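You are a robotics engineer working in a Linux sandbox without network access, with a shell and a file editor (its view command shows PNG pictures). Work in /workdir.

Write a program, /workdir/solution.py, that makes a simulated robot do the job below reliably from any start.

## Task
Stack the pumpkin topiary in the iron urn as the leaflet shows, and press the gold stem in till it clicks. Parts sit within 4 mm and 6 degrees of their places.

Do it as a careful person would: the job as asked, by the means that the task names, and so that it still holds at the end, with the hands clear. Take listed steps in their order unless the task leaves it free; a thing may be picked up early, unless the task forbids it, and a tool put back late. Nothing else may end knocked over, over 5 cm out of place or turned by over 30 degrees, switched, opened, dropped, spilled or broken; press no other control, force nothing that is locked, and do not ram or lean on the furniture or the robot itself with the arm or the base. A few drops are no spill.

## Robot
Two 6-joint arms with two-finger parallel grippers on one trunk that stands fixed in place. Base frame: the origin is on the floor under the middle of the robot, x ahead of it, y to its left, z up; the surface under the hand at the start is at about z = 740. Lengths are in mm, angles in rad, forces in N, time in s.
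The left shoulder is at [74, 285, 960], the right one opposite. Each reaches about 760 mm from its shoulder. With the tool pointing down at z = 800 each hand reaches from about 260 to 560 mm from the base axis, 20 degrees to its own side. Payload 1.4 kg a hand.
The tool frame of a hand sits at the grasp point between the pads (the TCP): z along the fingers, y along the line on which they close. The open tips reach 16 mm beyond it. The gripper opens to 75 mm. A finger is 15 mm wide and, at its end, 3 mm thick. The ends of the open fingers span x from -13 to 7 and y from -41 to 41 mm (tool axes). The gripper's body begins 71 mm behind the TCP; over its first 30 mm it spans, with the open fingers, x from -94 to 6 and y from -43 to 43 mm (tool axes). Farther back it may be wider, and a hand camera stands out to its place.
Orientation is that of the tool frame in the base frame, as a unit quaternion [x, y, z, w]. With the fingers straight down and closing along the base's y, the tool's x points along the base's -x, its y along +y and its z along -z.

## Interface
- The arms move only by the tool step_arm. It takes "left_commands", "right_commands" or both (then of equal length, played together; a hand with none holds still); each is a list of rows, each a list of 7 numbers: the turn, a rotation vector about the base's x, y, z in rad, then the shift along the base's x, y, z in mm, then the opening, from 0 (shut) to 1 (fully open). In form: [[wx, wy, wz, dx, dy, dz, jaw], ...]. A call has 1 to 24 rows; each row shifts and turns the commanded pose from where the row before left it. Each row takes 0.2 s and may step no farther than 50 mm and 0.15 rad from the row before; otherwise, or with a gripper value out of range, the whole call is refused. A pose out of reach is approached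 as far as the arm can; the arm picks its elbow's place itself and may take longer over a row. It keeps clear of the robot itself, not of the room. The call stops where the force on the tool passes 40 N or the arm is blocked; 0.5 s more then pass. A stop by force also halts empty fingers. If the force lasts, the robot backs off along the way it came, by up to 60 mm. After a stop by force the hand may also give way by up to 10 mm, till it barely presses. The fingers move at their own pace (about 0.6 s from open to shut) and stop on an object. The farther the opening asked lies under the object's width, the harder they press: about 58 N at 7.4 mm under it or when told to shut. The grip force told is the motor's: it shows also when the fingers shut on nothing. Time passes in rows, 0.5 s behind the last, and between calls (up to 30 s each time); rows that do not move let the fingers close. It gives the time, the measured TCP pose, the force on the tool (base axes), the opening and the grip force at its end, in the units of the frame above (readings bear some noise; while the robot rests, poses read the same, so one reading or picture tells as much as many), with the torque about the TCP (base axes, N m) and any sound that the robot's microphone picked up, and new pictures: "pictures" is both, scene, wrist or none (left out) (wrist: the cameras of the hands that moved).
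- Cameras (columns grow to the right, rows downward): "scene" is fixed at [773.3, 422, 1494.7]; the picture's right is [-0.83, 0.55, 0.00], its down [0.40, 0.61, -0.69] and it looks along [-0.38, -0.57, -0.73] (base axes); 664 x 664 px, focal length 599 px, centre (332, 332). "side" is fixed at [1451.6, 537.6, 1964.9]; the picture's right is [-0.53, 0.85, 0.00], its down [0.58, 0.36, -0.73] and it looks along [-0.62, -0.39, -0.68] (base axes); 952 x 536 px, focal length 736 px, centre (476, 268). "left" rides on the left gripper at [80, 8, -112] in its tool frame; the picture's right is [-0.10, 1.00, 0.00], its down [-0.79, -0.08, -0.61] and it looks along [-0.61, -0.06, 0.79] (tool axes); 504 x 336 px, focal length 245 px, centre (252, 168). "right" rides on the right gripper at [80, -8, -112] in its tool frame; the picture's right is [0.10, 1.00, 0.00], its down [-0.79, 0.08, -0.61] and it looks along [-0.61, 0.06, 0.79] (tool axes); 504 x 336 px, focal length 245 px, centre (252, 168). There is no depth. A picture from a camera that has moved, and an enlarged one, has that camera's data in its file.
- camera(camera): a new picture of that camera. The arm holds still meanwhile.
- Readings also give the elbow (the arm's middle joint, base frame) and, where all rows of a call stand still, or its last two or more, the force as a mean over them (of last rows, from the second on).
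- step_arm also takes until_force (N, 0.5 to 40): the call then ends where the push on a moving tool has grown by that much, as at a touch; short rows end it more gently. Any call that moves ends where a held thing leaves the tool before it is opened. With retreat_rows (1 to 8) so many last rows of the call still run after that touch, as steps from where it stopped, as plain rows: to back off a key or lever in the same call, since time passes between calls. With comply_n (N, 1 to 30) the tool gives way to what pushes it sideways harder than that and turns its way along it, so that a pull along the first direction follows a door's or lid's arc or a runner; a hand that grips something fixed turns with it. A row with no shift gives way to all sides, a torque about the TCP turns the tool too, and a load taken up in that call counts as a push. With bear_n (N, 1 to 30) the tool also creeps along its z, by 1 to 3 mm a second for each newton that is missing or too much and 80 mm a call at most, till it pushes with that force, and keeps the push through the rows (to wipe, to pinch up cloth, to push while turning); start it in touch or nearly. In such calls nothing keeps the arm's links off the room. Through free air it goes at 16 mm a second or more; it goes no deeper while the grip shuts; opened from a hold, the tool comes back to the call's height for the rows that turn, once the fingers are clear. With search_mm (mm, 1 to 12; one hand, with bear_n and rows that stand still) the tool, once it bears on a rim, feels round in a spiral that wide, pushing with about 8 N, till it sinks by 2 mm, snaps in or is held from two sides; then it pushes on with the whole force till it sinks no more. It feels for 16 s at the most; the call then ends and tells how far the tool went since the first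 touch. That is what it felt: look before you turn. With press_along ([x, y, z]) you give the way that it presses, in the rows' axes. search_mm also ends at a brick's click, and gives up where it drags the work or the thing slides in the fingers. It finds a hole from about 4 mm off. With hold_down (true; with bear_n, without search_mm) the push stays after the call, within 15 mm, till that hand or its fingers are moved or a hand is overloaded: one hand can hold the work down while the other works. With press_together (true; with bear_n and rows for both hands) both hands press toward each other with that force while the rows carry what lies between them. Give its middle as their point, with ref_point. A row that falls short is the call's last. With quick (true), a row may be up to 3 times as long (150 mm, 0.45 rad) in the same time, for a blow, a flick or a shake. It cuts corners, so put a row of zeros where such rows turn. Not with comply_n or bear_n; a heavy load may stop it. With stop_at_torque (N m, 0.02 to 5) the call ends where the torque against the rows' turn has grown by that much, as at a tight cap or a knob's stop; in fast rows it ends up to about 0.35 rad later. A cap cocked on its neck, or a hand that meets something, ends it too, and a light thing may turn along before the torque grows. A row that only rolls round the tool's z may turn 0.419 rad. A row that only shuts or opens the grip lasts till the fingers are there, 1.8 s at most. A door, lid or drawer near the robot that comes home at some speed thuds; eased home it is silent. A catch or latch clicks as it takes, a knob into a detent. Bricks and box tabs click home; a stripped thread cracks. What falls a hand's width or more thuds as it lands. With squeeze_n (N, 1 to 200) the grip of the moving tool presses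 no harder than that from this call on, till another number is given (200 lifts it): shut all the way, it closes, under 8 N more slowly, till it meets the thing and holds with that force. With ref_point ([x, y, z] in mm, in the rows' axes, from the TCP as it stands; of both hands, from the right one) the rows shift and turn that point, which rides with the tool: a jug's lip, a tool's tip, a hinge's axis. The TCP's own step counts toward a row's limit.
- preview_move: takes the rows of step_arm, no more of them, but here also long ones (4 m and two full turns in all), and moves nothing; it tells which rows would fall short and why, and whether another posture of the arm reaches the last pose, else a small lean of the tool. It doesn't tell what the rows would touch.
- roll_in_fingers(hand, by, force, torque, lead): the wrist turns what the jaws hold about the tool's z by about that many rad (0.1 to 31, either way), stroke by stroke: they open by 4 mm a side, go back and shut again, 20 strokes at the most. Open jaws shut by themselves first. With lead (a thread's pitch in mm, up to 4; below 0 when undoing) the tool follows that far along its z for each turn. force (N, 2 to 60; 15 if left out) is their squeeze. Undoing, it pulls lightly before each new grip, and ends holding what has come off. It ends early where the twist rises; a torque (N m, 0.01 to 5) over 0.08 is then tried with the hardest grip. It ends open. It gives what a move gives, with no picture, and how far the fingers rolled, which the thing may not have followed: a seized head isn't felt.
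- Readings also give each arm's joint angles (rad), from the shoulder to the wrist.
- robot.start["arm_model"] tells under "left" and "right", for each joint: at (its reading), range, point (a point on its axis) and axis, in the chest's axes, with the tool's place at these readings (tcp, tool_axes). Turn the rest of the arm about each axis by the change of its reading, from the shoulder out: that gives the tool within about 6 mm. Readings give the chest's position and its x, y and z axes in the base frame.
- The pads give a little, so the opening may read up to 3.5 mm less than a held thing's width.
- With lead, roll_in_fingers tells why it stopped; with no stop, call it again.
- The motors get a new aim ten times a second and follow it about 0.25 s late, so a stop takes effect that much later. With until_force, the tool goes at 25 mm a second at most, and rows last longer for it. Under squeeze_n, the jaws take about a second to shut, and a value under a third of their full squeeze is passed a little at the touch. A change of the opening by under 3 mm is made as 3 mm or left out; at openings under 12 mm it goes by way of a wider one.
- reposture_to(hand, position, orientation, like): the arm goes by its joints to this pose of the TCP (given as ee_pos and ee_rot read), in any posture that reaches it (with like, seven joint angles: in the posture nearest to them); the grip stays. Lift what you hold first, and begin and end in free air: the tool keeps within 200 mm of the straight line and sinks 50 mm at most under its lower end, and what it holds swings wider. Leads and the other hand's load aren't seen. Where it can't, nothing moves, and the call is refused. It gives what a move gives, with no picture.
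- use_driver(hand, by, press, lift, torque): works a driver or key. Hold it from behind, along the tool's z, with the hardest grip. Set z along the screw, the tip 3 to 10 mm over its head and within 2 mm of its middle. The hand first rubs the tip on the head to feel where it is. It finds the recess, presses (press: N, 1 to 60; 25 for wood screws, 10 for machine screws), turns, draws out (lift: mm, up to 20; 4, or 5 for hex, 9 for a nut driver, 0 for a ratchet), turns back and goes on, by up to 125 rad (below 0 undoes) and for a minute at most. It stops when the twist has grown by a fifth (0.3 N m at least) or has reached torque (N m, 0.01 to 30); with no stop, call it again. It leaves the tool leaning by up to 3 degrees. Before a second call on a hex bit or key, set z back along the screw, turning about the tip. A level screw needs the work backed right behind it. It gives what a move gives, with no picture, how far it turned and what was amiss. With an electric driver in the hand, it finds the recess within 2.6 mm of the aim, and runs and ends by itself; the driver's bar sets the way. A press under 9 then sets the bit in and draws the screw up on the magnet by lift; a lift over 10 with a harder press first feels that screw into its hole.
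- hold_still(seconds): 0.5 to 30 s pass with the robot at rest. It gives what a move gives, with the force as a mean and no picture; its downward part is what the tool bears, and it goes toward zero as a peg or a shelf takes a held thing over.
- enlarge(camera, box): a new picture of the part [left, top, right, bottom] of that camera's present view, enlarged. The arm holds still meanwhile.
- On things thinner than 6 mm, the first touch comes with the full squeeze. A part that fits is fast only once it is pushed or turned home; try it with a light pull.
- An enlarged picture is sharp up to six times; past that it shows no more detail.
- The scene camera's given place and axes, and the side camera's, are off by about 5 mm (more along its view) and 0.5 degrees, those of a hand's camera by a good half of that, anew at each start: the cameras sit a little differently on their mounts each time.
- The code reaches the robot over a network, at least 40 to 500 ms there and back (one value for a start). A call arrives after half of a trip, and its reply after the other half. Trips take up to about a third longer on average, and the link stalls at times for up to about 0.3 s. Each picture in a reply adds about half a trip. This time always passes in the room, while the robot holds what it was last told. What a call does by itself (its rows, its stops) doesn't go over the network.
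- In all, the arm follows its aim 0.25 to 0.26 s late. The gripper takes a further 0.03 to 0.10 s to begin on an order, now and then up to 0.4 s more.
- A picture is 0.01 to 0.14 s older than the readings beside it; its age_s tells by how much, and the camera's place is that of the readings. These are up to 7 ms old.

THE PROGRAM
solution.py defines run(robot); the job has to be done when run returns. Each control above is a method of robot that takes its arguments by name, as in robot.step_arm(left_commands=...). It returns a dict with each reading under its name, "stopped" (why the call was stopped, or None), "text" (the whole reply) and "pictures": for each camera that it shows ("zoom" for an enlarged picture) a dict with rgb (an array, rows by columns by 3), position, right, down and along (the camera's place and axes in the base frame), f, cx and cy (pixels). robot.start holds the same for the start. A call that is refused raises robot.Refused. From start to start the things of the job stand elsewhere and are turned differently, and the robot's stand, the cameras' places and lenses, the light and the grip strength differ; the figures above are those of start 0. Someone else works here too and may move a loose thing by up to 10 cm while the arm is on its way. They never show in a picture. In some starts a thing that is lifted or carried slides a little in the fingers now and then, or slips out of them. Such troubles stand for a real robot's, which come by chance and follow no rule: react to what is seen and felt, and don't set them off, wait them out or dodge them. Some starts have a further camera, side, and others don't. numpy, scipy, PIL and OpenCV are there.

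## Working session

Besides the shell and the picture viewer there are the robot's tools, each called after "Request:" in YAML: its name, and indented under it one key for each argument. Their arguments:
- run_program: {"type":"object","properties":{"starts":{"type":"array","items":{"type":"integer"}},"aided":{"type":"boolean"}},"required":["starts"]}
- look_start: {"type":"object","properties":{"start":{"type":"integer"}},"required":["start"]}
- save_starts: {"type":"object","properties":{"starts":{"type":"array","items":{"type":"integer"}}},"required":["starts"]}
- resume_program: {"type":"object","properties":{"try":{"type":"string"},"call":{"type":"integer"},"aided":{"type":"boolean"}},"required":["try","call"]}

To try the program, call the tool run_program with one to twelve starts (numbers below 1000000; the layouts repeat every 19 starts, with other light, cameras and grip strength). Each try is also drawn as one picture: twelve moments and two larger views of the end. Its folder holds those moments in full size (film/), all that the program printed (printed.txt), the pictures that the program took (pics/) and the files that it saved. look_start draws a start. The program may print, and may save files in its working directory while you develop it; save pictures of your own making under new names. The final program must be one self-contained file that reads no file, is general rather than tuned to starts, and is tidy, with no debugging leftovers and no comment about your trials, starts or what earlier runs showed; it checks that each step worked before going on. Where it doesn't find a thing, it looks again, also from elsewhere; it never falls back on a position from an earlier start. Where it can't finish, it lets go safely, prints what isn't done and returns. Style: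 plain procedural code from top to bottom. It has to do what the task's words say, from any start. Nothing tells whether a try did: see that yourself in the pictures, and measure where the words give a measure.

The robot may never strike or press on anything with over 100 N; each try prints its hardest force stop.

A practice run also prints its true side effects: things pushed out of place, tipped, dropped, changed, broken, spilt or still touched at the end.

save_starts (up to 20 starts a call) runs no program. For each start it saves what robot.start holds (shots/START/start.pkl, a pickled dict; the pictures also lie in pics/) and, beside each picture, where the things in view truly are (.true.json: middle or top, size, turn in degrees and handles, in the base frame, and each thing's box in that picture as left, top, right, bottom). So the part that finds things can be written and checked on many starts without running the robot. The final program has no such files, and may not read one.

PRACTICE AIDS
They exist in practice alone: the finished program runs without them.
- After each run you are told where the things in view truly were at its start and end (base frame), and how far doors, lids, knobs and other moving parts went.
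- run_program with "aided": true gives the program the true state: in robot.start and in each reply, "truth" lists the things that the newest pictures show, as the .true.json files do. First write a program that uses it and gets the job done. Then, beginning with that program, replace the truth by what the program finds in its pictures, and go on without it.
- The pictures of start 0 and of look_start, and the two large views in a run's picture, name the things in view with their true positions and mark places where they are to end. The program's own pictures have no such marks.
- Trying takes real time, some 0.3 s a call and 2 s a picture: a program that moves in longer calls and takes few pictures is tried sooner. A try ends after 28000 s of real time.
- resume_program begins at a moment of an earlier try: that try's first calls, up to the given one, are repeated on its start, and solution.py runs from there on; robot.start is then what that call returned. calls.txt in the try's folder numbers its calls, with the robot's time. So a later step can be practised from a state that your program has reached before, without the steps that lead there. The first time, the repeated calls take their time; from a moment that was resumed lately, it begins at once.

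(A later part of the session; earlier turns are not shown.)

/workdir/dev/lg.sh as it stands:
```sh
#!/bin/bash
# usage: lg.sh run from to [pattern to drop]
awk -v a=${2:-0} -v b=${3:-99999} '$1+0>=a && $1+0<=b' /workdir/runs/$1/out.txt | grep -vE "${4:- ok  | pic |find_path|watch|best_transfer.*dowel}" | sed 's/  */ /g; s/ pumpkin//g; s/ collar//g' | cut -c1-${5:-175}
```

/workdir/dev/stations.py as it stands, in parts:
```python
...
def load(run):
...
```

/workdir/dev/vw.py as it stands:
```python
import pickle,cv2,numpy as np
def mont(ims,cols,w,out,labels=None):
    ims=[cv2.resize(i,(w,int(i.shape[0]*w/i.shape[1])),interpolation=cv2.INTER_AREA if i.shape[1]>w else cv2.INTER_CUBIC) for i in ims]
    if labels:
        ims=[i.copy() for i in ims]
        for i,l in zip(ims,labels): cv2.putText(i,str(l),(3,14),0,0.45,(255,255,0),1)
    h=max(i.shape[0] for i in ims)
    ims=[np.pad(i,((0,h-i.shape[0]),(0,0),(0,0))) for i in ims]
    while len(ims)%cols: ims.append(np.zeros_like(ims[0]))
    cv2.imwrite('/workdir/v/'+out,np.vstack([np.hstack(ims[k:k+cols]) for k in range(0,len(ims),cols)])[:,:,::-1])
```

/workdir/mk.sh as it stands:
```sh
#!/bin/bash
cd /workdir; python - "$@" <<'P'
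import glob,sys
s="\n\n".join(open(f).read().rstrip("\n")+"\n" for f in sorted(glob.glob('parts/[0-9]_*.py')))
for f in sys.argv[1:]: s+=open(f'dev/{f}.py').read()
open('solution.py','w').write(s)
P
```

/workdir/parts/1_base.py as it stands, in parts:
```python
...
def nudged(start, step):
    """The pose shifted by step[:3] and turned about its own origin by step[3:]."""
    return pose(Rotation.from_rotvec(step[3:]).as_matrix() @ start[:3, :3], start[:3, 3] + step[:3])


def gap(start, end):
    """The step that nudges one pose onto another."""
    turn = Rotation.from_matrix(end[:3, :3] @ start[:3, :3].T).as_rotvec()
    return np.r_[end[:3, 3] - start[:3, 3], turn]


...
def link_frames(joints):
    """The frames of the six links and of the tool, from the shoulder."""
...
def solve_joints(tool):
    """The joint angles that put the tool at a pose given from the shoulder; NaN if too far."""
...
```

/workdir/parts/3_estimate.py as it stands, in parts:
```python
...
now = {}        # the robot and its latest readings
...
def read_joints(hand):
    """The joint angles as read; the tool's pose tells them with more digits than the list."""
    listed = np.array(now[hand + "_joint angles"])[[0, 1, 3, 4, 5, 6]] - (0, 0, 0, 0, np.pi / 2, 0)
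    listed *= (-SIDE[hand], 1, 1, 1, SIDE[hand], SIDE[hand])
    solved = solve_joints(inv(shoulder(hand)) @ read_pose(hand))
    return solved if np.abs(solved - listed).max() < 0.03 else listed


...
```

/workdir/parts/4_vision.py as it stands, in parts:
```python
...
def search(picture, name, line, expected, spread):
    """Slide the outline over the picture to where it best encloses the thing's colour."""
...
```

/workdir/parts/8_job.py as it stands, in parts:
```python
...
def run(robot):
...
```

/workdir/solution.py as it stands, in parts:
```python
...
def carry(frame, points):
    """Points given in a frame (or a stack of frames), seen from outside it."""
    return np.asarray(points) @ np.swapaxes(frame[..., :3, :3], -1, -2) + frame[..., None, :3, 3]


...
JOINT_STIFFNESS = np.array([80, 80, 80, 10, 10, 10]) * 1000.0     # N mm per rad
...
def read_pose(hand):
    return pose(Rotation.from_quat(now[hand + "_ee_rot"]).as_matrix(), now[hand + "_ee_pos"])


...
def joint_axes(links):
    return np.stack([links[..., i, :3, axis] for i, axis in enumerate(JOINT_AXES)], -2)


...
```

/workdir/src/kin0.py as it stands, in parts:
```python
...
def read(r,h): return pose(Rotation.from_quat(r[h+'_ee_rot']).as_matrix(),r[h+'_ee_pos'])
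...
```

```bash
cd /workdir; python dev/sum.py 014 1000; grep -l NOSIDE runs/014*/out.txt; cat dev/stem.sh
```

```text
start38 |thi |red |ora |sec pick!194 |yel |whi |fir <reach@375> pick!376 <reach@395> pick!397 <reach@414> pick!416 <reach@434> pick!435 add_part!532
start40 |fir |red |ora |thi |yel |whi |sec |bro |gre find_again@510 pick!510 |gol
start41 |sec |red |ora |thi |yel |whi |fir |bro |gre |gol <blocked@711> again@725 <blocked@742> again@753 <blocked@765> again@777 <blocked@789> again@799 <blocked@811> insert!815 put_aside@815 lay_down@816 lay_down@863 pick!898 <blocked@957> again@979 <blocked@993> again@1011 <blocked@1029> again@1047 <blocked@1062> again@1078 insert!1095 put_aside@1095 lay_down@1096 <blocked@1185> again@1196 <blocked@1209> again@1223 <blocked@1232> again@1253 <blocked@1271> again@1284 <blocked@1295> insert!1299 put_aside@1299 lay_down@1300 <blocked@1395> again@1413 <blocked@1434> again@1454 <blocked@1469> again@1484 <blocked@1497> again@1515 <blocked@1530> insert!1535 put_aside@1535 lay_down@1536 again@1630 <blocked@1643> again@1661 <blocked@1683> again@1706 again@1737 <blocked@1750> insert!1754 put_aside@1754 lay_down@1755 lay_down@1802 <blocked@1905> again@1922 <blocked@1936> again@1948 <blocked@1960> again@1980 <blocked@1992> again@2002 <blocked@2018> insert!2022 put_aside@2022 find_again@2039 <blocked@211
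start43 |fir |red |ora |sec |yel |whi |thi |bro |gre |gol lay_down@749
start44 |fir |red |ora |sec |yel <stopped in row 5 (left hand): the held thing left@297> lost@299 line!299 lost@299 insert!299 put_aside@299 lost@301 find_again@308 |whi |thi |bro |gre |gol lay_down@624
start47 |thi |red |ora |sec |yel |whi |fir |bro |gre |gol lay_down@603 misfit0.66@691 misfit0.67@691 misfit0.66@691 misfit0.78@691
start48 |fir |red |ora misfit0.65@244 |sec |yel |whi |thi |bro |gre |gol add_part!779
start49 |thi |red |ora |sec |yel |whi |fir |bro |gre |gol lay_down@588 misfit0.74@689 misfit1.37@689
start51 |sec |red |ora |thi |yel |whi |fir |bro |gre |gol
start53 |thi again@102 |red |ora |sec |yel |whi |fir |bro |gre |gol lay_down@596 <blocked@677> again@685 <blocked@701> again@716 <blocked@727> again@739 <blocked@753> again@765 <blocked@775> insert!779 put_aside@779 lay_down@780 <blocked@851> again@863 <blocked@876> again@886 <blocked@899> again@919 <blocked@937> again@955 <blocked@967> insert!970 put_aside@970 lay_down@972 <blocked@1047> again@1060 <blocked@1077> again@1088 <blocked@1099> again@1109 <blocked@1123> again@1136 <blocked@1154> insert!1158 put_aside@1158 lay_down@1159 <blocked@1238> again@1258 <blocked@1276> again@1294 <blocked@1316> again@1339 <blocked@1347> again@1360 <blocked@1382> insert!1386 put_aside@1386 lay_down@1387 <blocked@1454> again@1471 <blocked@1489> again@1502 <blocked@1514> again@1528 <blocked@1544> again@1560 <blocked@1580> insert!1584 put_aside@1584 lay_down@1585 <blocked@1677> again@1693 <blocked@1711> again@1723 misfit0.73@1765 misfit0.69@1765 misfit0.80@1765
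start54 |fir |red |ora |sec |yel |whi |thi |bro |gre |gol <blocked@696> again@721 <blocked@742> again@760 <blocked@780> again@792 <blocked@810> again@826 <blocked@841> insert!846 put_aside@846 lay_down@848 <blocked@960> again@977 misfit0.82@1041
start55 |thi |red |ora |sec |yel |whi |fir |bro |gre |gol <blocked@609> again@633 <blocked@645> again@658 <blocked@668> again@684 <blocked@694> again@704 <blocked@713> insert!717 put_aside@717 lay_down@718 <blocked@811> again@819 <blocked@830> again@848 <blocked@858> again@867 <blocked@876> again@888 <blocked@899> insert!903 put_aside@903 lay_down@904 <blocked@973> again@987 <blocked@996> again@1009 <blocked@1018> again@1034 <blocked@1042> again@1059 <blocked@1072> insert!1076 put_aside@1076 lay_down@1078 lay_down@1141 <blocked@1215> again@1224 <blocked@1237> again@1247 <blocked@1265> again@1273 <blocked@1289> again@1298 misfit0.73@1340 misfit0.85@1340 misfit0.86@1340
runs/014_start38/out.txt
runs/014_start40/out.txt
runs/014_start41/out.txt
runs/014_start43/out.txt
runs/014_start48/out.txt
runs/014_start51/out.txt
runs/014_start53/out.txt
runs/014_start54/out.txt
#!/bin/bash
dev/lg.sh $1 $(grep "> add_part gold" runs/$1/out.txt | awk '{print $1}') ${2:-9999} "${3:- ok  | pic |find_path|watch| step }" ${4:-160}
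```

```bash
cd /workdir && dev/lg.sh 014_start55 596 660 ' ok  | pic |find_path|watch| NO ' 150 | head -90
```

```text
 596.8 - reach left P[ 544.1 36.5 1046.8]/87/-89 0.60 = True miss [ 0.3 0.4 -0.5 0. 0.2 0.1] 
 596.8 > lower left gold stem P[ 555.9 32.1 1018.2]/0/102 10.90
 597.8 step [ 0.2 0.4 -1.9 0. 0.2 0.1] F [0.2, -0.2, -0.1] off [-0. 0.6 13.9 0.2 -0.1 -0.1]
 598.9 step [ 0. -0.6 -1.9 -0.2 0.1 0.1] F [-0.6, -0.5, -0.5] off [-0.5 0.3 13.5 -0.1 0.2 0. ]
 600.0 step [ 0.4 -0.4 -2. 0.1 -0.2 -0. ] F [2.5, -1.0, -0.3] off [ 0.5 1.7 12.3 -0.1 0.2 0.2]
 601.0 step [-0.5 -1.7 -2. 0.1 -0.2 -0.2] F [0.0, 0.0, 0.3] off [-0.1 -1.2 9.8 -0.3 -0.1 -0.1]
 602.1 step [ 0.1 1.1 -1.9 0.3 0.1 0. ] F [0.2, -0.1, -0.1] off [-0.7 0. 8.4 0. -0.2 0.1]
 603.1 step [ 0.7 0.1 -1.9 -0.1 0.2 -0.1] F [0.2, -0.6, 0.4] off [-0.1 -0.2 6.7 0. -0.2 0.1]
 604.3 step [ 0. 0.2 -4.9 -0. 0.1 -0.1] F [-1.0, 1.5, -0.6] off [-0.9 -1.3 1.6 0.1 -0. -0.2]
 605.4 step [ 0.5 0.8 -1.5 -0. 0. 0.1] F [-0.7, -1.0, 0.4] off [ 0.1 0.2 1. 0.2 -0.1 -0.1]
 606.4 step [-0.1 -0.1 -1.5 -0.1 0. 0.1] F [-0.5, -0.6, 0.3] off [ 0.7 -0.1 0.1 0. -0.2 -0. ]
 606.4 < lower = None off [ 0.7 -0.1 0.1 0. -0.2 -0. ] 
 606.4 > press left gold stem P[ 555.9 32.1 1018.2]/0/102
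 607.2 step [ -2.8 1.8 -18. 1.8 2.7 0. ] F [-1.2, -1.0, 0.5] off [ 0.8 0.7 -0.5 0.1 -0. 0. ]
 608.1 step [ -3.5 2. -17.8 1.7 2.7 -0. ] F [1.0, 0.7, 3.2] off [ 0.5 -0. -1.3 0.1 0.1 -0.1]
 609.0 step [ -4.1 2.6 -17.5 1.8 2.6 0. ] F [-0.3, 0.8, 4.3] off [ 0.4 -0.1 -1.9 0.3 0.1 0. ]
 609.0 !! 503 stopped in row 1 (left hand): the arm was blocked; the commanded pose is now the measured one ['stopped in row 1 (left hand): the arm wa
 610.3 step [ -4.7 3. -17.3 1.7 2.6 -0. ] F [0.1, 0.0, 0.5] off [ 1. -0.1 3.9 -0.6 -1.2 0. ]
 610.3 < press = None off [ 1. -0.1 3.9 -0.6 -1.2 0. ] 
 612.7 - reach left P[ 544.8 36.5 1055. ]/85/-84 3 = True miss [ 0.3 0.4 2.9 -0.6 -0.4 0.1] 
 612.7 > line_up left gold stem 278
 614.6 - reach left P[ 544.1 36.5 1057.3]/87/-89 2 = True miss [ 0.3 -0.4 -1.8 0.1 0.1 -0.2] 
 614.6 - cross_check left gold stem green = [2, 2] 
 617.3 - reach left P[ 543.5 37. 1048. ]/86/-88 1 = True miss [ 0.8 -0.2 0.6 -0.1 -0.1 0.5] 
 617.3 - cross_check left gold stem green = [2, 2] 
 625.1 - reach left P[ 544.4 38.4 1048.2]/86/-87 1 = True miss [-0.3 -0.1 0.3 0. -0.1 0.1] 
 625.1 - cross_check left gold stem green = [2, 2] 
 625.1 < line_up = P[ 555.9 33.5 1018.2]/0/102 
 633.6 - reach left P[ 544.2 38.1 1046.7]/86/-87 0.60 = True miss [ 0.1 0.5 0.1 0. 0.1 -0. ] 
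 633.6 > lower left gold stem P[ 555.9 33.5 1018.2]/0/102 10.90
 634.6 step [ 0.1 0.5 -1.9 0. 0. 0. ] F [2.7, -1.9, -0.6] off [ 0.1 0. 14.5 -0.1 -0. 0.1]
 635.6 step [-0.1 -0. -1.9 0.1 0. -0.1] F [0.5, 0.1, -0.3] off [-0.3 -0.4 15.1 -0. -0.6 -0.2]
 636.6 step [ 0.3 0.5 -1.7 0. 0.6 0.2] F [-1.8, 0.0, 0.2] off [-0.3 -0.1 11.6 -0.1 0.2 -0.1]
 637.7 step [ 0.3 -0. -2. 0.1 -0.2 0.1] F [1.2, -0.8, -0.1] off [-0.5 -1.2 12.7 -0.2 -0.1 -0.2]
 638.7 step [ 0.5 1.1 -1.9 0.2 0.1 0.2] F [0.4, -0.6, -0.7] off [ 1.5 1.5 11.1 0. -0.3 0.3]
 639.8 step [-1.5 -1.4 -1.9 -0. 0.3 -0.2] F [-0.3, 0.2, -0.9] off [ 0.4 0.8 8.8 0.1 -0.1 0.2]
 640.8 step [-0.4 -0.7 -1.9 -0.1 0.1 -0.1] F [0.4, 0.5, 0.0] off [-0.6 -0.7 8.3 0. -0.1 0.1]
 641.8 step [ 0.6 0.7 -1.9 -0. 0.1 -0.1] F [-0.1, -0.6, -0.3] off [-0.2 -0.5 6.9 -0.2 -0. -0.2]
 642.9 step [ 0.1 0.3 -4.9 0.1 0. 0.1] F [-0.2, 0.0, 0.6] off [ 0.4 -0.5 0.3 0.1 0.4 -0.3]
 642.9 < lower = None off [ 0.4 -0.5 0.3 0.1 0.4 -0.3] 
 642.9 > press left gold stem P[ 555.9 33.5 1018.2]/0/102
 643.7 step [ -2.7 1.8 -18.1 1.8 2.6 0.1] F [-0.1, -0.7, 1.4] off [-0.2 -1.1 -0.5 0.2 0.4 -0.1]
 644.5 step [ -3.2 2.4 -17.9 1.7 2.6 0. ] F [0.9, -0.4, 2.2] off [-0.1 0.1 -1.2 0.1 0.1 -0.1]
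 645.4 step [ -3.9 2.5 -17.6 1.7 2.7 0. ] F [-0.2, -0.7, 3.9] off [-0.2 -0.1 -1.7 0.3 0.2 -0.1]
 645.4 !! 545 stopped in row 1 (left hand): the arm was blocked; the commanded pose is now the measured one ['stopped in row 1 (left hand): the arm wa
 646.7 step [ -4.5 3. -17.4 1.7 2.6 0. ] F [-0.1, -0.5, -0.3] off [ 0.4 -1. 4.8 -0.8 -1.1 -0.1]
 646.7 < press = None off [ 0.4 -1. 4.8 -0.8 -1.1 -0.1] 
 649.2 - reach left P[ 544.3 37.4 1054.9]/85/-82 3 = True miss [-0.4 0.2 2.3 -0.3 -0.8 0.1] 
 649.2 > line_up left gold stem 278
 650.3 - reach left P[ 544.2 38.1 1057.2]/86/-87 2 = True miss [ 0.6 -0.3 -1.5 0.3 0.9 0.3] 
 650.3 - cross_check left gold stem green = [2, 2] 
 655.5 - reach left P[ 544.1 37.7 1048.2]/86/-86 1 = True miss [0.1 0.4 0.7 0.2 0. 0. ] 
 655.5 - cross_check left gold stem green = [2, 2] 
 655.5 < line_up = P[ 555.6 33. 1018.2]/0/102 
 658.8 - reach left P[ 543.9 37.5 1046.5]/86/-85 0.60 = True miss [ 0.2 0.3 -0.3 -0. -0.1 0.2] 
 658.8 > lower left gold stem P[ 555.6 33. 1018.2]/0/102 10.90
 659.8 step [ 0.2 0.3 -1.9 -0. -0.1 0.2] F [1.1, 0.2, -0.2] off [-0.3 -0.7 15.7 -0.1 -0.2 -0.3]
```

```bash
cd /workdir && dev/lg.sh 014_start38 360 378 ' ok  | pic |watch| NO ' 250 | head -20; echo; dev/stem.sh 014_start48 660 ' ok  | pic |find_path|watch| step ' 170| head -12; grep -m3 choose_front -B9 runs/014_start48/out.txt | cut -c1-170
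```

```text
 361.9 - travel right [ 0.26 -1.06 2.36 0.87 0.43 1.11] = True tcp [ 241.8 -214.8 1055. ] F [-0.1, -0.4, -0.1] open 74.1 
 361.9 - misfit white 178 = 0.32 P[ 0.4 1. 177.3]/0/1 e[-1. 2.5 -0.6] t0/0 
 361.9 < add_part = True [2.7s]
 361.9 - best_transfer first dowel (arr(18, 4, 4), arr(18,)) 18.50 = (2.97, right, P[ 3.7 -5.1 37.7]/135/126, None) 
 361.9 > add_part first dowel 205.50
 361.9 - best_transfer first dowel (arr(18, 4, 4), arr(18,)) 18.50 = (2.97, right, P[ 3.7 -5.1 37.7]/135/126, None) 
 361.9 - best_detour first dowel (arr(18, 4, 4), arr(18,)) 18.50 = (inf, None, None, None) [3.4s]
 361.9 > pick right first dowel P[ 3.7 -5.1 37.7]/135/126
 368.1 - set_jaw right 27.80 = None tcp [ 241.3 -214.5 1055. ] F [0.2, -0.2, -0.4] open 27.7 
 375.5 - travel right [ 0.23 0.68 2.07 1.16 0.13 -0.15] = True tcp [ 192.5 -236. 822.4] F [-1.2, 0.5, -0.6] open 27.7 
 375.5 - reach right P[ 192.4 -236.7 824.2]/134/179 4 = True miss [-0.5 -0.7 2.2 -0.6 0.3 0.1] 
 375.5 !! 297 None ["right hand out of reach, approached as far as the arm can: row 2 (row 2: the arm would meet the robot's body; short by 4.0 mm and 0.0 rad)"]
 376.6 - reach right P[ 175.3 -236.6 803.4]/134/179 2 = False miss [-10.2 0.4 -10.5 -0.2 0.3 0. ] 
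 376.6 < pick = False 

 650.6 - travel right [ 0.16 -0.32 2.62 -0.55 0.59 0.79] = True tcp [ 418.8 -166.3 1032.1] F [1.5, 0.6, 0.4] open 65.2 
 650.6 - misfit green 238 = 0.35 P[ 0.6 0.9 237.1]/0/-87 e[-1.3 8.6 -0.7] t0/0 
 650.6 < add_part = True [3.1s]
 650.6 > add_part gold stem 278
 650.6 - best_transfer gold stem (arr(2, 4, 4), [0. 0.]) 10.90 = (inf, None, None, None) 
 650.6 - best_detour gold stem (arr(2, 4, 4), [0. 0.]) 10.90 = (inf, None, None, None) [2.4s]
 650.6 - best_transfer gold stem (arr(42, 4, 4), arr(42,)) 10.90 = (inf, None, None, None) 
 650.6 - best_detour gold stem (arr(42, 4, 4), arr(42,)) 10.90 = (inf, None, None, None) [5.4s]
  33.8    < search_around = ()  
  33.8    > search_around (red collar, yellow collar, orange pumpkin, urn, white pumpkin, green pumpkin, brown collar, dowel holder, gold stem) 4
  33.8    < search_around = ()  
  33.8  < survey = ()  [3.6s]
  33.8  - best_transfer gold stem (arr(2, 4, 4), [0. 0.]) 10.90 = (inf, None, None, None)  
  33.8  - best_detour gold stem (arr(2, 4, 4), [0. 0.]) 10.90 = (5.42, right, P[ 1.5 -9.7 -3.1]/60/99, P[490.1  94.6 749.6]/106/-1)  [2.5s]
  33.8  - best_transfer gold stem (arr(42, 4, 4), arr(42,)) 10.90 = (9.91, right, P[  2.1 -13.   13.5]/75/99, None)  
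  33.8  - best_transfer gold stem (arr(2, 4, 4), [0. 0.]) 10.90 = (3.97, right, P[  2.1 -13.   13.5]/75/99, None)  
  33.8  - best_detour gold stem (arr(2, 4, 4), [0. 0.]) 10.90 = (6.18, right, P[  1.6 -10.4  -1.3]/70/99, P[454.4  27.8 749.6]/106/40)  [2.7s]
  33.8  - choose_front = None  [5.6s]
```

```bash
cd /workdir && cat > dev/ps.py <<'P'
import re,glob,sys,numpy as np
np.set_printoptions(precision=0,suppress=True,linewidth=200)
def nums(s): return np.array([float(x) for x in re.findall(r'-?\d+\.?\d*',s)])
for f in sorted(glob.glob('/workdir/runs/%s*/out.txt'%sys.argv[1])):
    L=open(f).read().split('\n'); n=0; last=None
    for i,l in enumerate(L):
        if '- travel' in l: last=l
        if '> press' in l:
            n+=1; tot=np.zeros(6); ev=''; out=[]; F=0; k=0
            for m in L[i+1:]:
                if '< press' in m: break
                if '!!' in m: ev='SNAP' if 'snap' in m else 'block'; 
                if ' step ' in m:
                    s=nums(re.search(r'step \[(.*?)\]',m)[1]); tot+=s; k+=1
                    if ev!='block': F=nums(re.search(r'F \[(.*?)\]',m)[1]); z=nums(re.search(r'off \[(.*?)\]',m)[1])[2]; out.append(z)
                    if ev: break
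            if n<=int(sys.argv[2]) or ev=='SNAP': print(f.split('/')[3][4:],n,ev,k,'%.0fmm %.0fdeg'%(np.linalg.norm(tot[:3]),np.linalg.norm(tot[3:])),'F',F,'z',np.round(out,1).tolist(),re.search(r'\[(.*?)\]',last)[1].replace('  ',' '))
P
python dev/ps.py 014 2; python dev/ps.py 013 1;  python dev/ps.py 012 1
```

```text
start40 1 SNAP 8 101mm 20deg F [-0.  0. 12.] z [0.2, 0.2, -0.8, -1.6, -1.9, -3.1, -4.4, -5.9]  1.08 0.23 2.04 -0.7 -0.74 -0.02
start41 1 block 6 116mm 19deg F [-2. -1.  7.] z [-0.3, -1.9, -2.3, -3.6, -4.3]  0.41 0.66 1.69 -1.08 0.29 -0.09
start41 2 block 6 116mm 19deg F [-2. -0. 10.] z [-1.2, -2.1, -2.0, -3.3, -5.2]  0.41 0.66 1.69 -1.08 0.29 -0.09
start43 1 SNAP 7 47mm 13deg F [1. 0. 9.] z [0.3, -0.2, -0.5, -0.7, -1.1, -1.5, -2.4] -0.17 -0.55 2.58 -0.32 -0.95 -0.13
start44 1 SNAP 10 91mm 22deg F [ 0. -1. 14.] z [0.1, -0.4, -0.8, -1.2, -1.7, -2.3, -3.2, -4.1, -4.6, -5.7] -0.38 -0.08 2.42 -0.87 -0.6  0.15
start47 1 SNAP 6 89mm 18deg F [ 1. -0.  7.] z [0.4, 0.2, -0.7, -1.2, -1.7, -4.1]  0.77 -0.13 2.54 -0.89 -0.02 0.05
start49 1 SNAP 10 113mm 25deg F [-2.  0. -0.] z [0.0, -0.4, -1.0, -1.3, -1.6, -2.2, -4.0, -4.3, -4.7, 3.9] -0.36 -0.18 2.37 -0.45 0.79 0.06
start51 1 SNAP 10 104mm 21deg F [ 1. -1. 15.] z [0.1, -0.4, -0.9, -1.0, -1.5, -1.9, -2.3, -3.2, -4.1, -5.2] -0.23 0.18 1.83 0.05 -0.88 -0.17
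start53 1 block 6 106mm 18deg F [-1.  0.  7.] z [0.1, -0.2, -1.7, -2.3, -3.4] -0.46 0.48 1.81 -0.83 0.46 -0.07
start53 2 block 6 107mm 19deg F [-3.  1.  7.] z [-0.1, -0.8, -1.8, -2.9, -4.0] -0.46 0.48 1.81 -0.83 0.46 -0.07
start53 28 SNAP 6 127mm 20deg F [-0. -0.  0.] z [0.8, -0.3, -1.3, -2.5, -3.9, 5.5]  0.66 0.76 1.37 -0.75 -0.12 0.06
start54 1 block 8 101mm 21deg F [-0. -1. 10.] z [0.4, -0.1, -0.2, -0.4, -1.0, -2.2, -2.5]  0.84 0.27 2.09 -0.82 -0.75 0.26
start54 2 block 8 103mm 21deg F [ 0. -1. 12.] z [0.2, 0.0, -0.3, -1.0, -1.7, -2.1, -2.8]  0.84 0.27 2.09 -0.82 -0.75 0.26
start54 7 SNAP 11 123mm 26deg F [ 1.  0. -0.] z [0.7, 0.5, 0.2, 0.1, -0.5, -0.9, -1.7, -2.4, -2.7, -3.0, 6.2]  0.88 0.33 2.  -0.79 -0.92 0.29
start55 1 block 4 73mm 13deg F [-0.  1.  4.] z [-0.5, -1.3, -1.9] -0.58 0.35 1.96 -0.73 0.36 0.18
start55 2 block 4 73mm 13deg F [-0. -1.  4.] z [-0.5, -1.2, -1.7] -0.58 0.35 1.96 -0.73 0.36 0.18
start55 20 SNAP 9 104mm 21deg F [ 1. -0. 12.] z [0.2, -1.0, -1.8, -2.5, -3.2, -4.3, -5.1, -6.6, -7.7]  0.84 0.58 1.68 -0.9 -0.9  0.25
start1 1 SNAP 12 127mm 27deg F [-0. -0. 18.] z [0.4, -0.2, -1.2, -1.5, -2.2, -2.9, -3.9, -4.9, -5.6, -6.0, -6.7, -10.1]  1.11 0.36 1.94 -0.87 -0.96 0.27
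start10 1 block 5 91mm 16deg F [-1. -1.  6.] z [1.0, -0.3, -1.0, -2.5]  0.44 0.57 1.96 -1.29 0.27 -0.13
start11 1 block 8 97mm 21deg F [ 2. -1.  9.] z [0.8, 0.4, -0.1, -0.3, -1.1, -2.3, -2.8] -0.31 -0.16 2.58 -0.92 0.59 -0.1 
start11 17 SNAP 8 102mm 22deg F [-1. -0. 13.] z [1.5, 0.8, 0.4, -0.1, -0.7, -2.1, -2.9, -4.1] -0.27 -0.26 2.26 -0.07 0.52 0.12
start14 1 SNAP 10 118mm 26deg F [ 0. -0. 16.] z [1.0, 0.2, -0.4, -0.9, -1.3, -2.4, -3.3, -3.9, -4.3, -5.6] -0.93 -0.11 2.22 -0.3  0.78 0.35
start18 1 block 9 118mm 24deg F [-1.  0. 11.] z [0.3, -0.4, -1.1, -1.7, -2.6, -3.5, -4.9, -5.7] -0.13 -0.19 2.11 0.01 -0.37 0. 
start18 2 SNAP 8 101mm 21deg F [ 1.  0. 11.] z [-0.1, -0.5, -1.2, -1.8, -3.1, -3.9, -5.8, -6.7] -0.13 -0.19 2.11 0.01 -0.37 0. 
start3 1 block 5 102mm 17deg F [-1. -0.  6.] z [0.1, -0.8, -2.1, -2.8]  0.44 0.56 1.65 -0.75 0.22 0.09
start4 1 SNAP 11 102mm 23deg F [ 2. -1. 15.] z [-0.0, -0.4, -1.2, -2.6, -4.5, -5.4, -7.1, -7.8, -8.4, -9.4, -11.5] -0.14 -0.62 2.72 -0.49 -0.9  0.29
start8 1 SNAP 11 109mm 26deg F [-1. -0. 16.] z [0.6, -0.1, -0.2, -1.0, -1.6, -2.6, -3.5, -4.3, -4.9, -5.3, -7.6]  0.57 -0.08 2.51 -1.07 0.76 -0.23
```

```bash
cd /workdir && cat > /tmp/c1.py <<'P'
exec(open('/workdir/dev/rp.py').read())
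import re
np.set_printoptions(precision=3,suppress=True,linewidth=220)
def nums(s): return np.array([float(x) for x in re.findall(r'-?\d+\.?\d*',s)])
rows=[]
for f in sorted(glob.glob('/workdir/runs/01[34]*/out.txt')):
    L=open(f).read().split('\n'); last=None; run=f.split('/')[3]
    try: S=pickle.load(open(f'/workdir/runs/{run}/states.pkl','rb'))
    except Exception: continue
    seen=set()
    for i,l in enumerate(L):
        if '> press' in l:
            t=float(l.split()[0]); hand=l.split()[3]
            st=[s for s in S if s['now']['time']<=t][-1]; now.clear(); now.update(st['now']); q=read_joints(hand)
            T0=link_frames(q)[6]; T=T0.copy(); ev=''; Q=[]
            for m in L[i+1:]:
                if '< press' in m: break
                if '!!' in m: ev='SNAP' if 'snap' in m else 'block'
                if ' step ' in m:
                    s=nums(re.search(r'step \[(.*?)\]',m)[1])/[1,1,1,57,57,57]; T=nudged(T,s); Q.append((solve_joints(T)-q,gap(T0,T)))
                    if ev: break
            key=(tuple(q.round(1)),ev,len(Q))
            if ev and key not in seen:
                seen.add(key); rows.append((ev,run[4:],hand[0],len(Q),q.round(2),Q[-1][0],Q[-1][1][:3].round()))
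for r in sorted(rows,key=lambda r:r[0]): print(*r)
P
python /tmp/c1.py
```

```text
SNAP start1 r 12 [ 1.11  0.41  1.94 -0.95 -0.99  0.33] [-0.001  0.102  0.098  0.28  -0.055 -0.012] [ -13.  -36. -121.]
SNAP start11 l 8 [-0.31 -0.25  2.35 -0.23  0.66  0.36] [-0.005  0.051  0.067  0.258 -0.026 -0.005] [-46.   9. -91.]
SNAP start14 l 10 [-0.93 -0.09  2.23 -0.3   0.8   0.4 ] [ 0.001  0.069  0.085  0.281 -0.042 -0.025] [ -33.   38. -107.]
SNAP start18 l 8 [-0.03 -0.17  2.2  -0.14 -0.59  0.02] [-0.005  0.054  0.077  0.232  0.039 -0.007] [-43.   5. -92.]
SNAP start4 l 11 [-0.15 -0.64  2.78 -0.54 -0.84  0.31] [-0.001  0.027  0.107  0.285  0.002 -0.011] [-40.   6. -94.]
SNAP start8 r 11 [ 0.54  0.    2.52 -1.23  0.85 -0.23] [-0.001  0.066  0.086  0.288  0.048 -0.013] [ -29.  -12. -104.]
SNAP start40 r 8 [ 1.11  0.29  2.05 -0.81 -0.83  0.11] [-0.002  0.065  0.072  0.223 -0.006 -0.008] [-12. -26. -97.]
SNAP start43 l 7 [-0.1  -0.41  2.61 -0.54 -1.11  0.1 ] [0.002 0.033 0.048 0.137 0.001 0.008] [-16.   2. -44.]
SNAP start44 l 10 [-0.28  0.06  2.33 -0.98 -0.93  0.2 ] [-0.004  0.045  0.076  0.254 -0.025  0.008] [-29.   4. -86.]
SNAP start47 r 6 [ 0.9  -0.02  2.57 -1.11 -0.32  0.16] [ 0.002  0.037  0.046  0.231 -0.013 -0.003] [-13. -17. -86.]
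SNAP start49 l 10 [-0.36 -0.18  2.4  -0.47  0.78  0.08] [-0.003  0.07   0.083  0.28  -0.016  0.002] [ -45.   14. -103.]
SNAP start51 l 10 [-0.23  0.18  1.87 -0.01 -0.89 -0.14] [ 0.     0.072  0.089  0.215  0.081 -0.013] [-40.  19. -94.]
SNAP start53 r 6 [ 0.71  0.8   1.34 -0.79 -0.32  0.08] [ 0.001  0.069  0.064  0.221 -0.011  0.002] [ -10.  -10. -126.]
SNAP start54 r 11 [ 0.88  0.35  2.02 -0.88 -0.91  0.33] [ 0.002  0.096  0.084  0.287 -0.019 -0.011] [ -24.  -29. -117.]
SNAP start55 r 9 [ 0.86  0.67  1.59 -0.97 -1.03  0.35] [-0.001  0.08   0.088  0.181 -0.054  0.013] [ -12.  -21. -102.]
block start10 r 5 [ 0.44  0.61  1.98 -1.37  0.27 -0.05] [-0.002  0.052  0.039  0.19   0.02   0.   ] [ -5.  -0. -91.]
block start10 r 5 [ 0.47  0.64  1.99 -1.45  0.23  0.04] [-0.001  0.059  0.04   0.173  0.015 -0.001] [ -3.   1. -91.]
block start10 r 5 [ 0.45  0.62  1.98 -1.4   0.25 -0.05] [ 0.001  0.048  0.043  0.193  0.007 -0.003] [ -5.  -0. -90.]
block start10 r 5 [ 0.44  0.62  1.98 -1.4   0.27 -0.06] [ 0.003  0.047  0.039  0.201  0.008 -0.002] [ -5.   1. -90.]
block start10 r 5 [ 0.36  0.47  1.83 -0.77  0.59  0.04] [-0.005  0.049  0.044  0.178  0.016 -0.002] [-18.  -7. -82.]
block start10 r 5 [ 0.37  0.48  1.85 -0.83  0.55  0.01] [-0.001  0.047  0.049  0.177  0.003 -0.004] [-17.  -6. -84.]
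block start10 r 6 [ 0.37  0.48  1.86 -0.85  0.54  0.  ] [-0.003  0.063  0.049  0.213  0.014 -0.007] [ -21.   -7. -100.]
block start10 r 6 [ 0.33  0.61  1.84 -1.18  0.72  0.03] [-0.002  0.055  0.054  0.198  0.034 -0.007] [-14.  -2. -92.]
block start10 r 7 [ 0.31  0.64  1.8  -1.2   0.8  -0.02] [-0.003  0.07   0.059  0.215  0.045 -0.007] [ -17.   -1. -103.]
block start10 r 6 [ 0.32  0.63  1.82 -1.21  0.75 -0.01] [ 0.002  0.052  0.053  0.202  0.03  -0.002] [-14.   0. -90.]
block start10 r 6 [ 0.66  0.45  1.81 -0.68 -0.48 -0.04] [ 0.     0.062  0.046  0.222 -0.    -0.002] [ -21.  -16. -101.]
block start10 r 5 [ 0.68  0.47  1.79 -0.68 -0.54 -0.05] [-0.002  0.046  0.047  0.177  0.005  0.   ] [-16. -13. -83.]
block start10 r 5 [ 0.68  0.47  1.79 -0.68 -0.57 -0.05] [ 0.001  0.049  0.047  0.171 -0.001  0.001] [-16. -12. -82.]
block start10 r 6 [ 0.69  0.47  1.79 -0.68 -0.57 -0.06] [ 0.003  0.058  0.054  0.215 -0.004 -0.004] [-21. -16. -99.]
block start10 r 5 [ 0.69  0.48  1.78 -0.69 -0.59 -0.02] [-0.001  0.045  0.05   0.172  0.001  0.   ] [-15. -13. -81.]
block start11 l 8 [-0.34 -0.12  2.57 -0.93  0.71  0.03] [-0.003  0.047  0.065  0.261  0.015  0.001] [-31.  12. -92.]
block start11 l 9 [-0.35 -0.1   2.58 -0.99  0.72  0.01] [-0.006  0.057  0.076  0.289  0.021 -0.009] [ -36.   14. -103.]
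block start11 l 8 [-0.33 -0.11  2.59 -0.98  0.68  0.02] [ 0.003  0.05   0.056  0.27   0.015 -0.004] [-29.  13. -92.]
block start11 l 6 [-0.19 -0.21  2.66 -0.92  0.33  0.05] [ 0.005  0.037  0.051  0.225 -0.004 -0.01 ] [-25.   6. -86.]
block start11 l 6 [-0.2  -0.21  2.65 -0.92  0.35  0.05] [-0.002  0.038  0.051  0.219  0.011  0.001] [-25.   6. -85.]
block start11 l 7 [-0.22 -0.2   2.65 -0.93  0.39  0.05] [ 0.004  0.045  0.057  0.258  0.001 -0.008] [-30.   9. -97.]
block start11 l 6 [-0.23 -0.2   2.65 -0.94  0.42  0.05] [-0.001  0.03   0.054  0.226  0.004 -0.002] [-25.   6. -83.]
block start11 l 7 [-0.24 -0.2   2.65 -0.94  0.43  0.04] [-0.002  0.04   0.055  0.267  0.006  0.002] [-30.   7. -95.]
block start11 l 8 [-0.27 -0.26  2.45 -0.44  0.56  0.21] [ 0.003  0.04   0.073  0.254 -0.024 -0.017] [-43.  10. -94.]
block start11 l 7 [-0.26 -0.27  2.48 -0.48  0.51  0.19] [-0.003  0.038  0.067  0.24  -0.009 -0.004] [-39.   8. -89.]
block start11 l 8 [-0.27 -0.27  2.46 -0.45  0.53  0.19] [-0.003  0.055  0.075  0.255 -0.013 -0.004] [ -44.    9. -100.]
block start11 l 7 [-0.29 -0.25  2.48 -0.5   0.57  0.16] [-0.002  0.043  0.058  0.244 -0.009 -0.003] [-37.   9. -87.]
block start11 l 8 [-0.3  -0.24  2.47 -0.51  0.6   0.16] [ 0.004  0.046  0.065  0.277 -0.021 -0.005] [-42.  11. -95.]
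block start11 l 9 [-0.28 -0.26  2.34 -0.21  0.59  0.31] [ 0.003  0.066  0.067  0.27  -0.029 -0.03 ] [-49.  12. -98.]
block start18 l 9 [-0.07 -0.19  2.19 -0.12 -0.47  0.04] [ 0.     0.065  0.083  0.271  0.029 -0.005] [ -53.    8. -105.]
block start3 r 5 [ 0.43  0.58  1.66 -0.78  0.24  0.08] [ 0.     0.051  0.059  0.18   0.    -0.004] [ -16.   -7. -100.]
block start3 r 5 [ 0.43  0.59  1.66 -0.79  0.26  0.08] [-0.     0.059  0.057  0.164  0.001 -0.004] [ -14.   -6. -100.]
block start3 r 6 [ 0.37  0.65  1.62 -0.86  0.47  0.04] [-0.002  0.068  0.052  0.219  0.017 -0.003] [ -16.   -5. -113.]
block start3 r 6 [ 0.38  0.64  1.63 -0.87  0.44  0.03] [-0.001  0.071  0.053  0.213  0.013 -0.006] [ -16.   -4. -114.]
block start3 r 5 [ 0.37  0.65  1.63 -0.9   0.46  0.02] [ 0.003  0.049  0.046  0.197  0.006 -0.003] [-13.  -2. -94.]
block start3 r 6 [ 0.39  0.64  1.66 -0.92  0.39  0.02] [-0.     0.069  0.05   0.228  0.011 -0.01 ] [ -15.   -4. -116.]
block start3 r 5 [ 0.39  0.64  1.66 -0.93  0.39  0.05] [ 0.     0.051  0.046  0.197  0.009 -0.003] [-12.  -3. -97.]
block start3 r 5 [ 0.4   0.64  1.67 -0.94  0.36  0.05] [-0.     0.057  0.048  0.181  0.009 -0.005] [-11.  -3. -98.]
block start3 r 5 [ 0.42  0.63  1.69 -0.96  0.27  0.04] [-0.001  0.053  0.05   0.19   0.009 -0.002] [ -11.   -4. -100.]
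block start3 r 5 [ 0.42  0.63  1.69 -0.97  0.26  0.05] [ 0.     0.05   0.054  0.19   0.005 -0.003] [ -12.   -4. -100.]
block start3 r 6 [ 0.33  0.65  1.33 -0.27  0.68  0.27] [-0.001  0.069  0.054  0.199 -0.009 -0.001] [ -23.  -10. -103.]
block start3 r 6 [ 0.35  0.62  1.39 -0.32  0.61  0.25] [-0.     0.063  0.066  0.191 -0.014 -0.009] [ -24.  -11. -105.]
block start3 r 6 [ 0.36  0.62  1.4  -0.33  0.58  0.24] [ 0.     0.063  0.069  0.195 -0.009 -0.004] [ -26.  -11. -107.]
block start3 r 6 [ 0.36  0.61  1.44 -0.38  0.54  0.2 ] [ 0.     0.066  0.065  0.196 -0.008 -0.013] [ -25.  -10. -109.]
block start3 r 6 [0.35 0.71 1.02 0.24 0.64 0.55] [ 0.     0.064  0.066  0.165 -0.034 -0.015] [-26. -14. -95.]
block start3 r 7 [0.35 0.73 0.98 0.28 0.66 0.58] [-0.     0.074  0.081  0.182 -0.033 -0.02 ] [ -32.  -16. -109.]
block start3 r 7 [0.35 0.73 1.   0.25 0.68 0.56] [-0.001  0.075  0.078  0.189 -0.036 -0.013] [ -31.  -17. -109.]
block start3 r 8 [ 0.3   0.77  1.06 -0.    0.82  0.19] [ 0.002  0.083  0.093  0.194 -0.035 -0.005] [ -29.  -12. -120.]
block start3 r 7 [0.3  0.78 1.03 0.03 0.83 0.19] [-0.001  0.069  0.09   0.186 -0.03   0.01 ] [ -27.  -13. -109.]
block start3 r 7 [ 0.32  0.74  1.11 -0.03  0.76  0.17] [-0.001  0.073  0.077  0.184 -0.029 -0.01 ] [ -26.  -12. -108.]
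block start41 r 6 [ 0.4   0.72  1.7  -1.2   0.36  0.02] [ 0.001  0.073  0.057  0.198  0.012 -0.002] [  -7.   -1. -116.]
block start41 r 5 [ 0.39  0.73  1.69 -1.22  0.37 -0.01] [-0.     0.048  0.05   0.194  0.018 -0.003] [ -5.   1. -96.]
block start41 r 5 [ 0.4   0.73  1.71 -1.23  0.34 -0.01] [ 0.001  0.059  0.055  0.158  0.014 -0.006] [ -5.   1. -97.]
block start41 r 6 [ 0.34  0.68  1.52 -0.76  0.62 -0.  ] [-0.001  0.064  0.063  0.207  0.008 -0.005] [ -18.   -6. -108.]
block start41 r 5 [ 0.37  0.64  1.59 -0.79  0.48  0.02] [ 0.     0.054  0.051  0.178  0.007 -0.001] [-14.  -4. -95.]
block start41 r 6 [ 0.39  0.63  1.62 -0.8   0.41  0.02] [ 0.001  0.066  0.065  0.209  0.005 -0.002] [ -20.   -6. -115.]
block start41 r 5 [ 0.4   0.61  1.64 -0.81  0.35  0.01] [-0.001  0.055  0.055  0.172  0.01  -0.005] [-15.  -5. -97.]
block start41 r 5 [ 0.42  0.57  1.6  -0.63  0.32  0.12] [-0.001  0.054  0.056  0.176  0.002 -0.007] [-18.  -8. -98.]
block start41 r 5 [ 0.44  0.56  1.62 -0.63  0.26  0.18] [-0.001  0.054  0.057  0.178  0.001 -0.002] [ -18.   -9. -100.]
block start41 r 5 [ 0.46  0.55  1.64 -0.66  0.18  0.18] [-0.001  0.056  0.053  0.185  0.001 -0.004] [ -17.   -9. -101.]
block start41 r 5 [ 0.48  0.55  1.65 -0.67  0.1   0.16] [-0.001  0.059  0.049  0.184  0.001 -0.001] [ -17.   -9. -101.]
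block start41 r 5 [ 0.49  0.55  1.66 -0.69  0.03  0.15] [-0.003  0.056  0.053  0.183  0.002 -0.008] [ -16.  -10. -101.]
block start41 r 6 [ 0.35  0.8   1.64 -1.34  0.52 -0.05] [ 0.002  0.074  0.061  0.174  0.029 -0.01 ] [  -5.    4. -109.]
block start41 r 6 [ 0.37  0.79  1.66 -1.35  0.46 -0.05] [-0.001  0.071  0.058  0.191  0.035 -0.005] [  -5.    3. -110.]
block start41 r 6 [ 0.37  0.78  1.68 -1.35  0.43 -0.04] [-0.002  0.065  0.057  0.209  0.033 -0.006] [  -4.    3. -111.]
block start41 r 5 [ 0.39  0.77  1.71 -1.35  0.37  0.01] [-0.001  0.058  0.048  0.167  0.023 -0.01 ] [ -2.   3. -94.]
block start41 r 5 [ 0.4   0.77  1.71 -1.35  0.35 -0.  ] [ 0.001  0.051  0.041  0.199  0.021 -0.001] [ -1.   4. -95.]
block start41 r 5 [ 0.44  0.7   1.75 -1.24  0.22  0.03] [ 0.001  0.051  0.051  0.189  0.007 -0.002] [ -5.  -0. -99.]
block start41 r 6 [ 0.45  0.7   1.76 -1.25  0.17  0.03] [-0.001  0.068  0.047  0.236  0.009 -0.003] [  -5.   -1. -119.]
block start41 r 5 [ 0.46  0.7   1.77 -1.27  0.13  0.04] [-0.001  0.054  0.048  0.189  0.01   0.   ] [  -4.   -0. -100.]
block start41 r 5 [ 0.5   0.54  1.66 -0.67  0.02  0.09] [-0.001  0.055  0.049  0.192 -0.    -0.004] [ -17.  -10. -100.]
block start41 r 5 [ 0.53  0.54  1.66 -0.67 -0.09  0.09] [-0.002  0.054  0.061  0.167  0.    -0.004] [ -16.  -10. -100.]
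block start41 r 5 [ 0.56  0.55  1.66 -0.68 -0.18  0.08] [-0.     0.056  0.048  0.185 -0.001 -0.005] [-16. -10. -98.]
block start41 r 5 [ 0.57  0.55  1.66 -0.69 -0.24  0.08] [-0.001  0.052  0.056  0.179  0.001 -0.002] [-16. -11. -98.]
block start41 r 6 [ 0.34  0.8   1.61 -1.3   0.6  -0.07] [ 0.     0.071  0.063  0.164  0.041 -0.012] [  -8.    4. -104.]
block start41 r 6 [ 0.35  0.78  1.64 -1.29  0.55 -0.06] [ 0.     0.068  0.063  0.178  0.033 -0.005] [  -7.    3. -106.]
block start41 r 6 [ 0.36  0.77  1.66 -1.29  0.53 -0.06] [ 0.003  0.066  0.066  0.179  0.027 -0.009] [  -8.    4. -107.]
block start53 l 6 [-0.46  0.5   1.82 -0.85  0.48  0.02] [ 0.001  0.07   0.062  0.178  0.009 -0.005] [ -17.   10. -105.]
block start53 l 6 [-0.44  0.49  1.86 -0.91  0.4  -0.  ] [ 0.003  0.063  0.055  0.212  0.012 -0.008] [ -17.   12. -107.]
block start53 l 6 [-0.47  0.48  1.76 -0.69  0.56  0.11] [ 0.003  0.06   0.061  0.198 -0.002 -0.01 ] [ -20.   13. -101.]
block start53 l 6 [-0.43  0.45  1.81 -0.73  0.43  0.14] [ 0.002  0.068  0.053  0.201 -0.001 -0.011] [ -19.   11. -106.]
block start53 l 6 [-0.45  0.47  1.8  -0.75  0.49  0.13] [ 0.001  0.058  0.058  0.216  0.003 -0.004] [ -21.   11. -104.]
block start53 l 6 [-0.48  0.5   1.78 -0.77  0.57  0.05] [ 0.001  0.059  0.07   0.18   0.01  -0.004] [ -19.   12. -100.]
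block start53 l 6 [-0.49  0.51  1.77 -0.79  0.6   0.04] [-0.004  0.064  0.061  0.186  0.014 -0.001] [ -18.   10. -100.]
block start53 r 7 [ 0.8   0.91  1.12 -0.66 -0.71  0.16] [-0.003  0.079  0.078  0.201 -0.015  0.002] [  -8.  -14. -125.]
block start53 r 7 [ 0.81  0.94  1.08 -0.68 -0.77  0.18] [-0.001  0.082  0.065  0.212 -0.03   0.004] [  -7.  -13. -121.]
block start53 r 7 [ 0.83  0.97  1.07 -0.74 -0.78  0.24] [ 0.002  0.078  0.081  0.184 -0.034 -0.001] [  -7.  -12. -119.]
block start53 r 6 [ 0.8   0.9   1.06 -0.51 -0.68  0.24] [-0.001  0.065  0.071  0.178 -0.015 -0.005] [  -8.  -12. -108.]
block start53 r 7 [ 0.8   0.9   1.06 -0.52 -0.69  0.25] [-0.002  0.078  0.077  0.21  -0.01  -0.001] [ -10.  -14. -124.]
block start53 r 7 [ 0.81  0.92  1.04 -0.54 -0.72  0.26] [-0.     0.069  0.093  0.199 -0.013 -0.007] [ -11.  -13. -123.]
block start53 r 7 [ 0.81  0.92  1.05 -0.55 -0.72  0.24] [-0.002  0.081  0.075  0.205 -0.023 -0.01 ] [  -9.  -14. -124.]
block start53 r 7 [ 0.81  0.93  1.03 -0.55 -0.74  0.25] [ 0.001  0.081  0.068  0.219 -0.027 -0.012] [ -10.  -13. -123.]
block start53 r 6 [ 0.71  0.77  1.3  -0.66 -0.31  0.11] [ 0.001  0.07   0.052  0.221 -0.017  0.011] [  -9.  -11. -121.]
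block start53 r 5 [ 0.7   0.79  1.36 -0.8  -0.26  0.07] [-0.002  0.055  0.055  0.188  0.002  0.001] [  -7.   -7. -106.]
block start54 r 8 [ 0.84  0.3   2.11 -0.9  -0.76  0.29] [ 0.001  0.061  0.065  0.248 -0.011 -0.017] [-19. -22. -97.]
block start54 r 8 [ 0.85  0.32  2.12 -0.98 -0.77  0.33] [ 0.001  0.062  0.067  0.242 -0.018 -0.015] [-18. -22. -97.]
block start54 r 11 [ 0.88  0.35  2.02 -0.85 -0.91  0.32] [ 0.001  0.096  0.085  0.285 -0.019 -0.021] [ -24.  -30. -117.]
block start55 l 4 [-0.58  0.37  1.98 -0.78  0.34  0.17] [-0.001  0.037  0.041  0.144  0.001 -0.001] [-15.   9. -71.]
block start55 l 3 [-0.56  0.37  2.   -0.82  0.26  0.15] [-0.001  0.028  0.029  0.113  0.001 -0.001] [-10.   6. -54.]
block start55 l 3 [-0.51  0.36  2.   -0.78  0.1   0.12] [-0.001  0.03   0.031  0.104  0.003 -0.002] [-10.   6. -55.]
block start55 l 4 [-0.5   0.36  2.01 -0.8   0.09  0.12] [-0.     0.038  0.04   0.148  0.    -0.003] [-16.   9. -73.]
block start55 l 4 [-0.51  0.39  2.02 -0.87  0.09  0.08] [-0.001  0.039  0.036  0.152  0.001 -0.004] [-14.   8. -73.]
block start55 l 3 [-0.5   0.39  2.02 -0.89  0.06  0.08] [ 0.001  0.028  0.026  0.119 -0.    -0.001] [ -9.   5. -55.]
block start55 l 3 [-0.48  0.4   2.03 -0.89 -0.    0.09] [ 0.     0.028  0.026  0.119 -0.    -0.004] [ -9.   5. -55.]
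block start55 l 3 [-0.46  0.4   2.02 -0.9  -0.08  0.09] [-0.001  0.027  0.029  0.114  0.001  0.   ] [-10.   4. -55.]
block start55 l 4 [-0.43  0.41  2.02 -0.91 -0.16  0.11] [ 0.002  0.039  0.038  0.145 -0.003 -0.   ] [-14.   7. -72.]
block start55 r 9 [ 0.83  0.57  1.71 -0.9  -0.87  0.23] [-0.001  0.088  0.092  0.225 -0.031 -0.007] [ -16.  -22. -121.]
block start55 r 11 [ 0.85  0.63  1.64 -0.92 -0.97  0.29] [-0.001  0.108  0.099  0.249 -0.057 -0.004] [ -18.  -28. -131.]
```

```bash
cd /workdir && sed -n '497,505p' runs/014_start55/calls.txt | cut -c1-260; cat > dev/xp.py <<'P'


np.set_printoptions(precision=2, suppress=True, linewidth=220)
def run(robot):
    now.update(robot.start, robot=robot, clicked=False)
    hand = 'left'; now[hand + ' jaw'] = 0
    joints = read_joints(hand); links = link_frames(joints); p0 = read_pose(hand)
    arms = carry(links[6], [(0, 0, 10)]) - links[:6, :3, 3]
    per = -np.cross(joint_axes(links), arms)[:, Z] / JOINT_STIFFNESS
    def go(a, b, n=1, **o):
        T = [link_frames(joints + f * per)[6] for f in np.linspace(a, b, n + 1)]
        rows = [np.r_[gap(x, y)[3:], gap(x, y)[:3], 0].tolist() for x, y in zip(T, T[1:])]
        t = now['time']; r = robot.step_arm(left_commands=rows, **o); now.update(r)
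        print('%.1f' % b, 'dt %.2f' % (now['time'] - t), gap(links[6], T[-1])[:3].round(), 'F', now[hand + '_ft_force'], (gap(p0, read_pose(hand)) * [1, 1, 1, 57, 57, 57]).round(1), r['stopped'], re.findall('heard.*', r['text']))
        return r['stopped'] or 'heard' in r['text']
    EXPERIMENT
P
cat > dev/mkx.sh <<'P'
#!/bin/bash
cd /workdir; ./mk.sh xp; python - "$1" <<'Q'
import sys
s=open('solution.py').read().replace('EXPERIMENT',sys.argv[1].replace('\n','\n    ')); open('solution.py','w').write(s)
Q
P
chmod +x dev/mkx.sh; dev/mkx.sh 'for f in np.arange(0, 20, 0.5):
    if go(f, f + 0.5): break
print(now["text"])'; tail -5 solution.py
```

```text
497 604.3 s step_arm
498 605.4 s step_arm
499 606.4 s step_arm
500 607.2 s step_arm
501 608.1 s step_arm
502 609.0 s step_arm
503 610.3 s step_arm
504 611.7 s step_arm
505 612.7 s step_arm
        print('%.1f' % b, 'dt %.2f' % (now['time'] - t), gap(links[6], T[-1])[:3].round(), 'F', now[hand + '_ft_force'], (gap(p0, read_pose(hand)) * [1, 1, 1, 57, 57, 57]).round(1), r['stopped'], re.findall('heard.*', r['text']))
        return r['stopped'] or 'heard' in r['text']
    for f in np.arange(0, 20, 0.5):
        if go(f, f + 0.5): break
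    print(now["text"])
```

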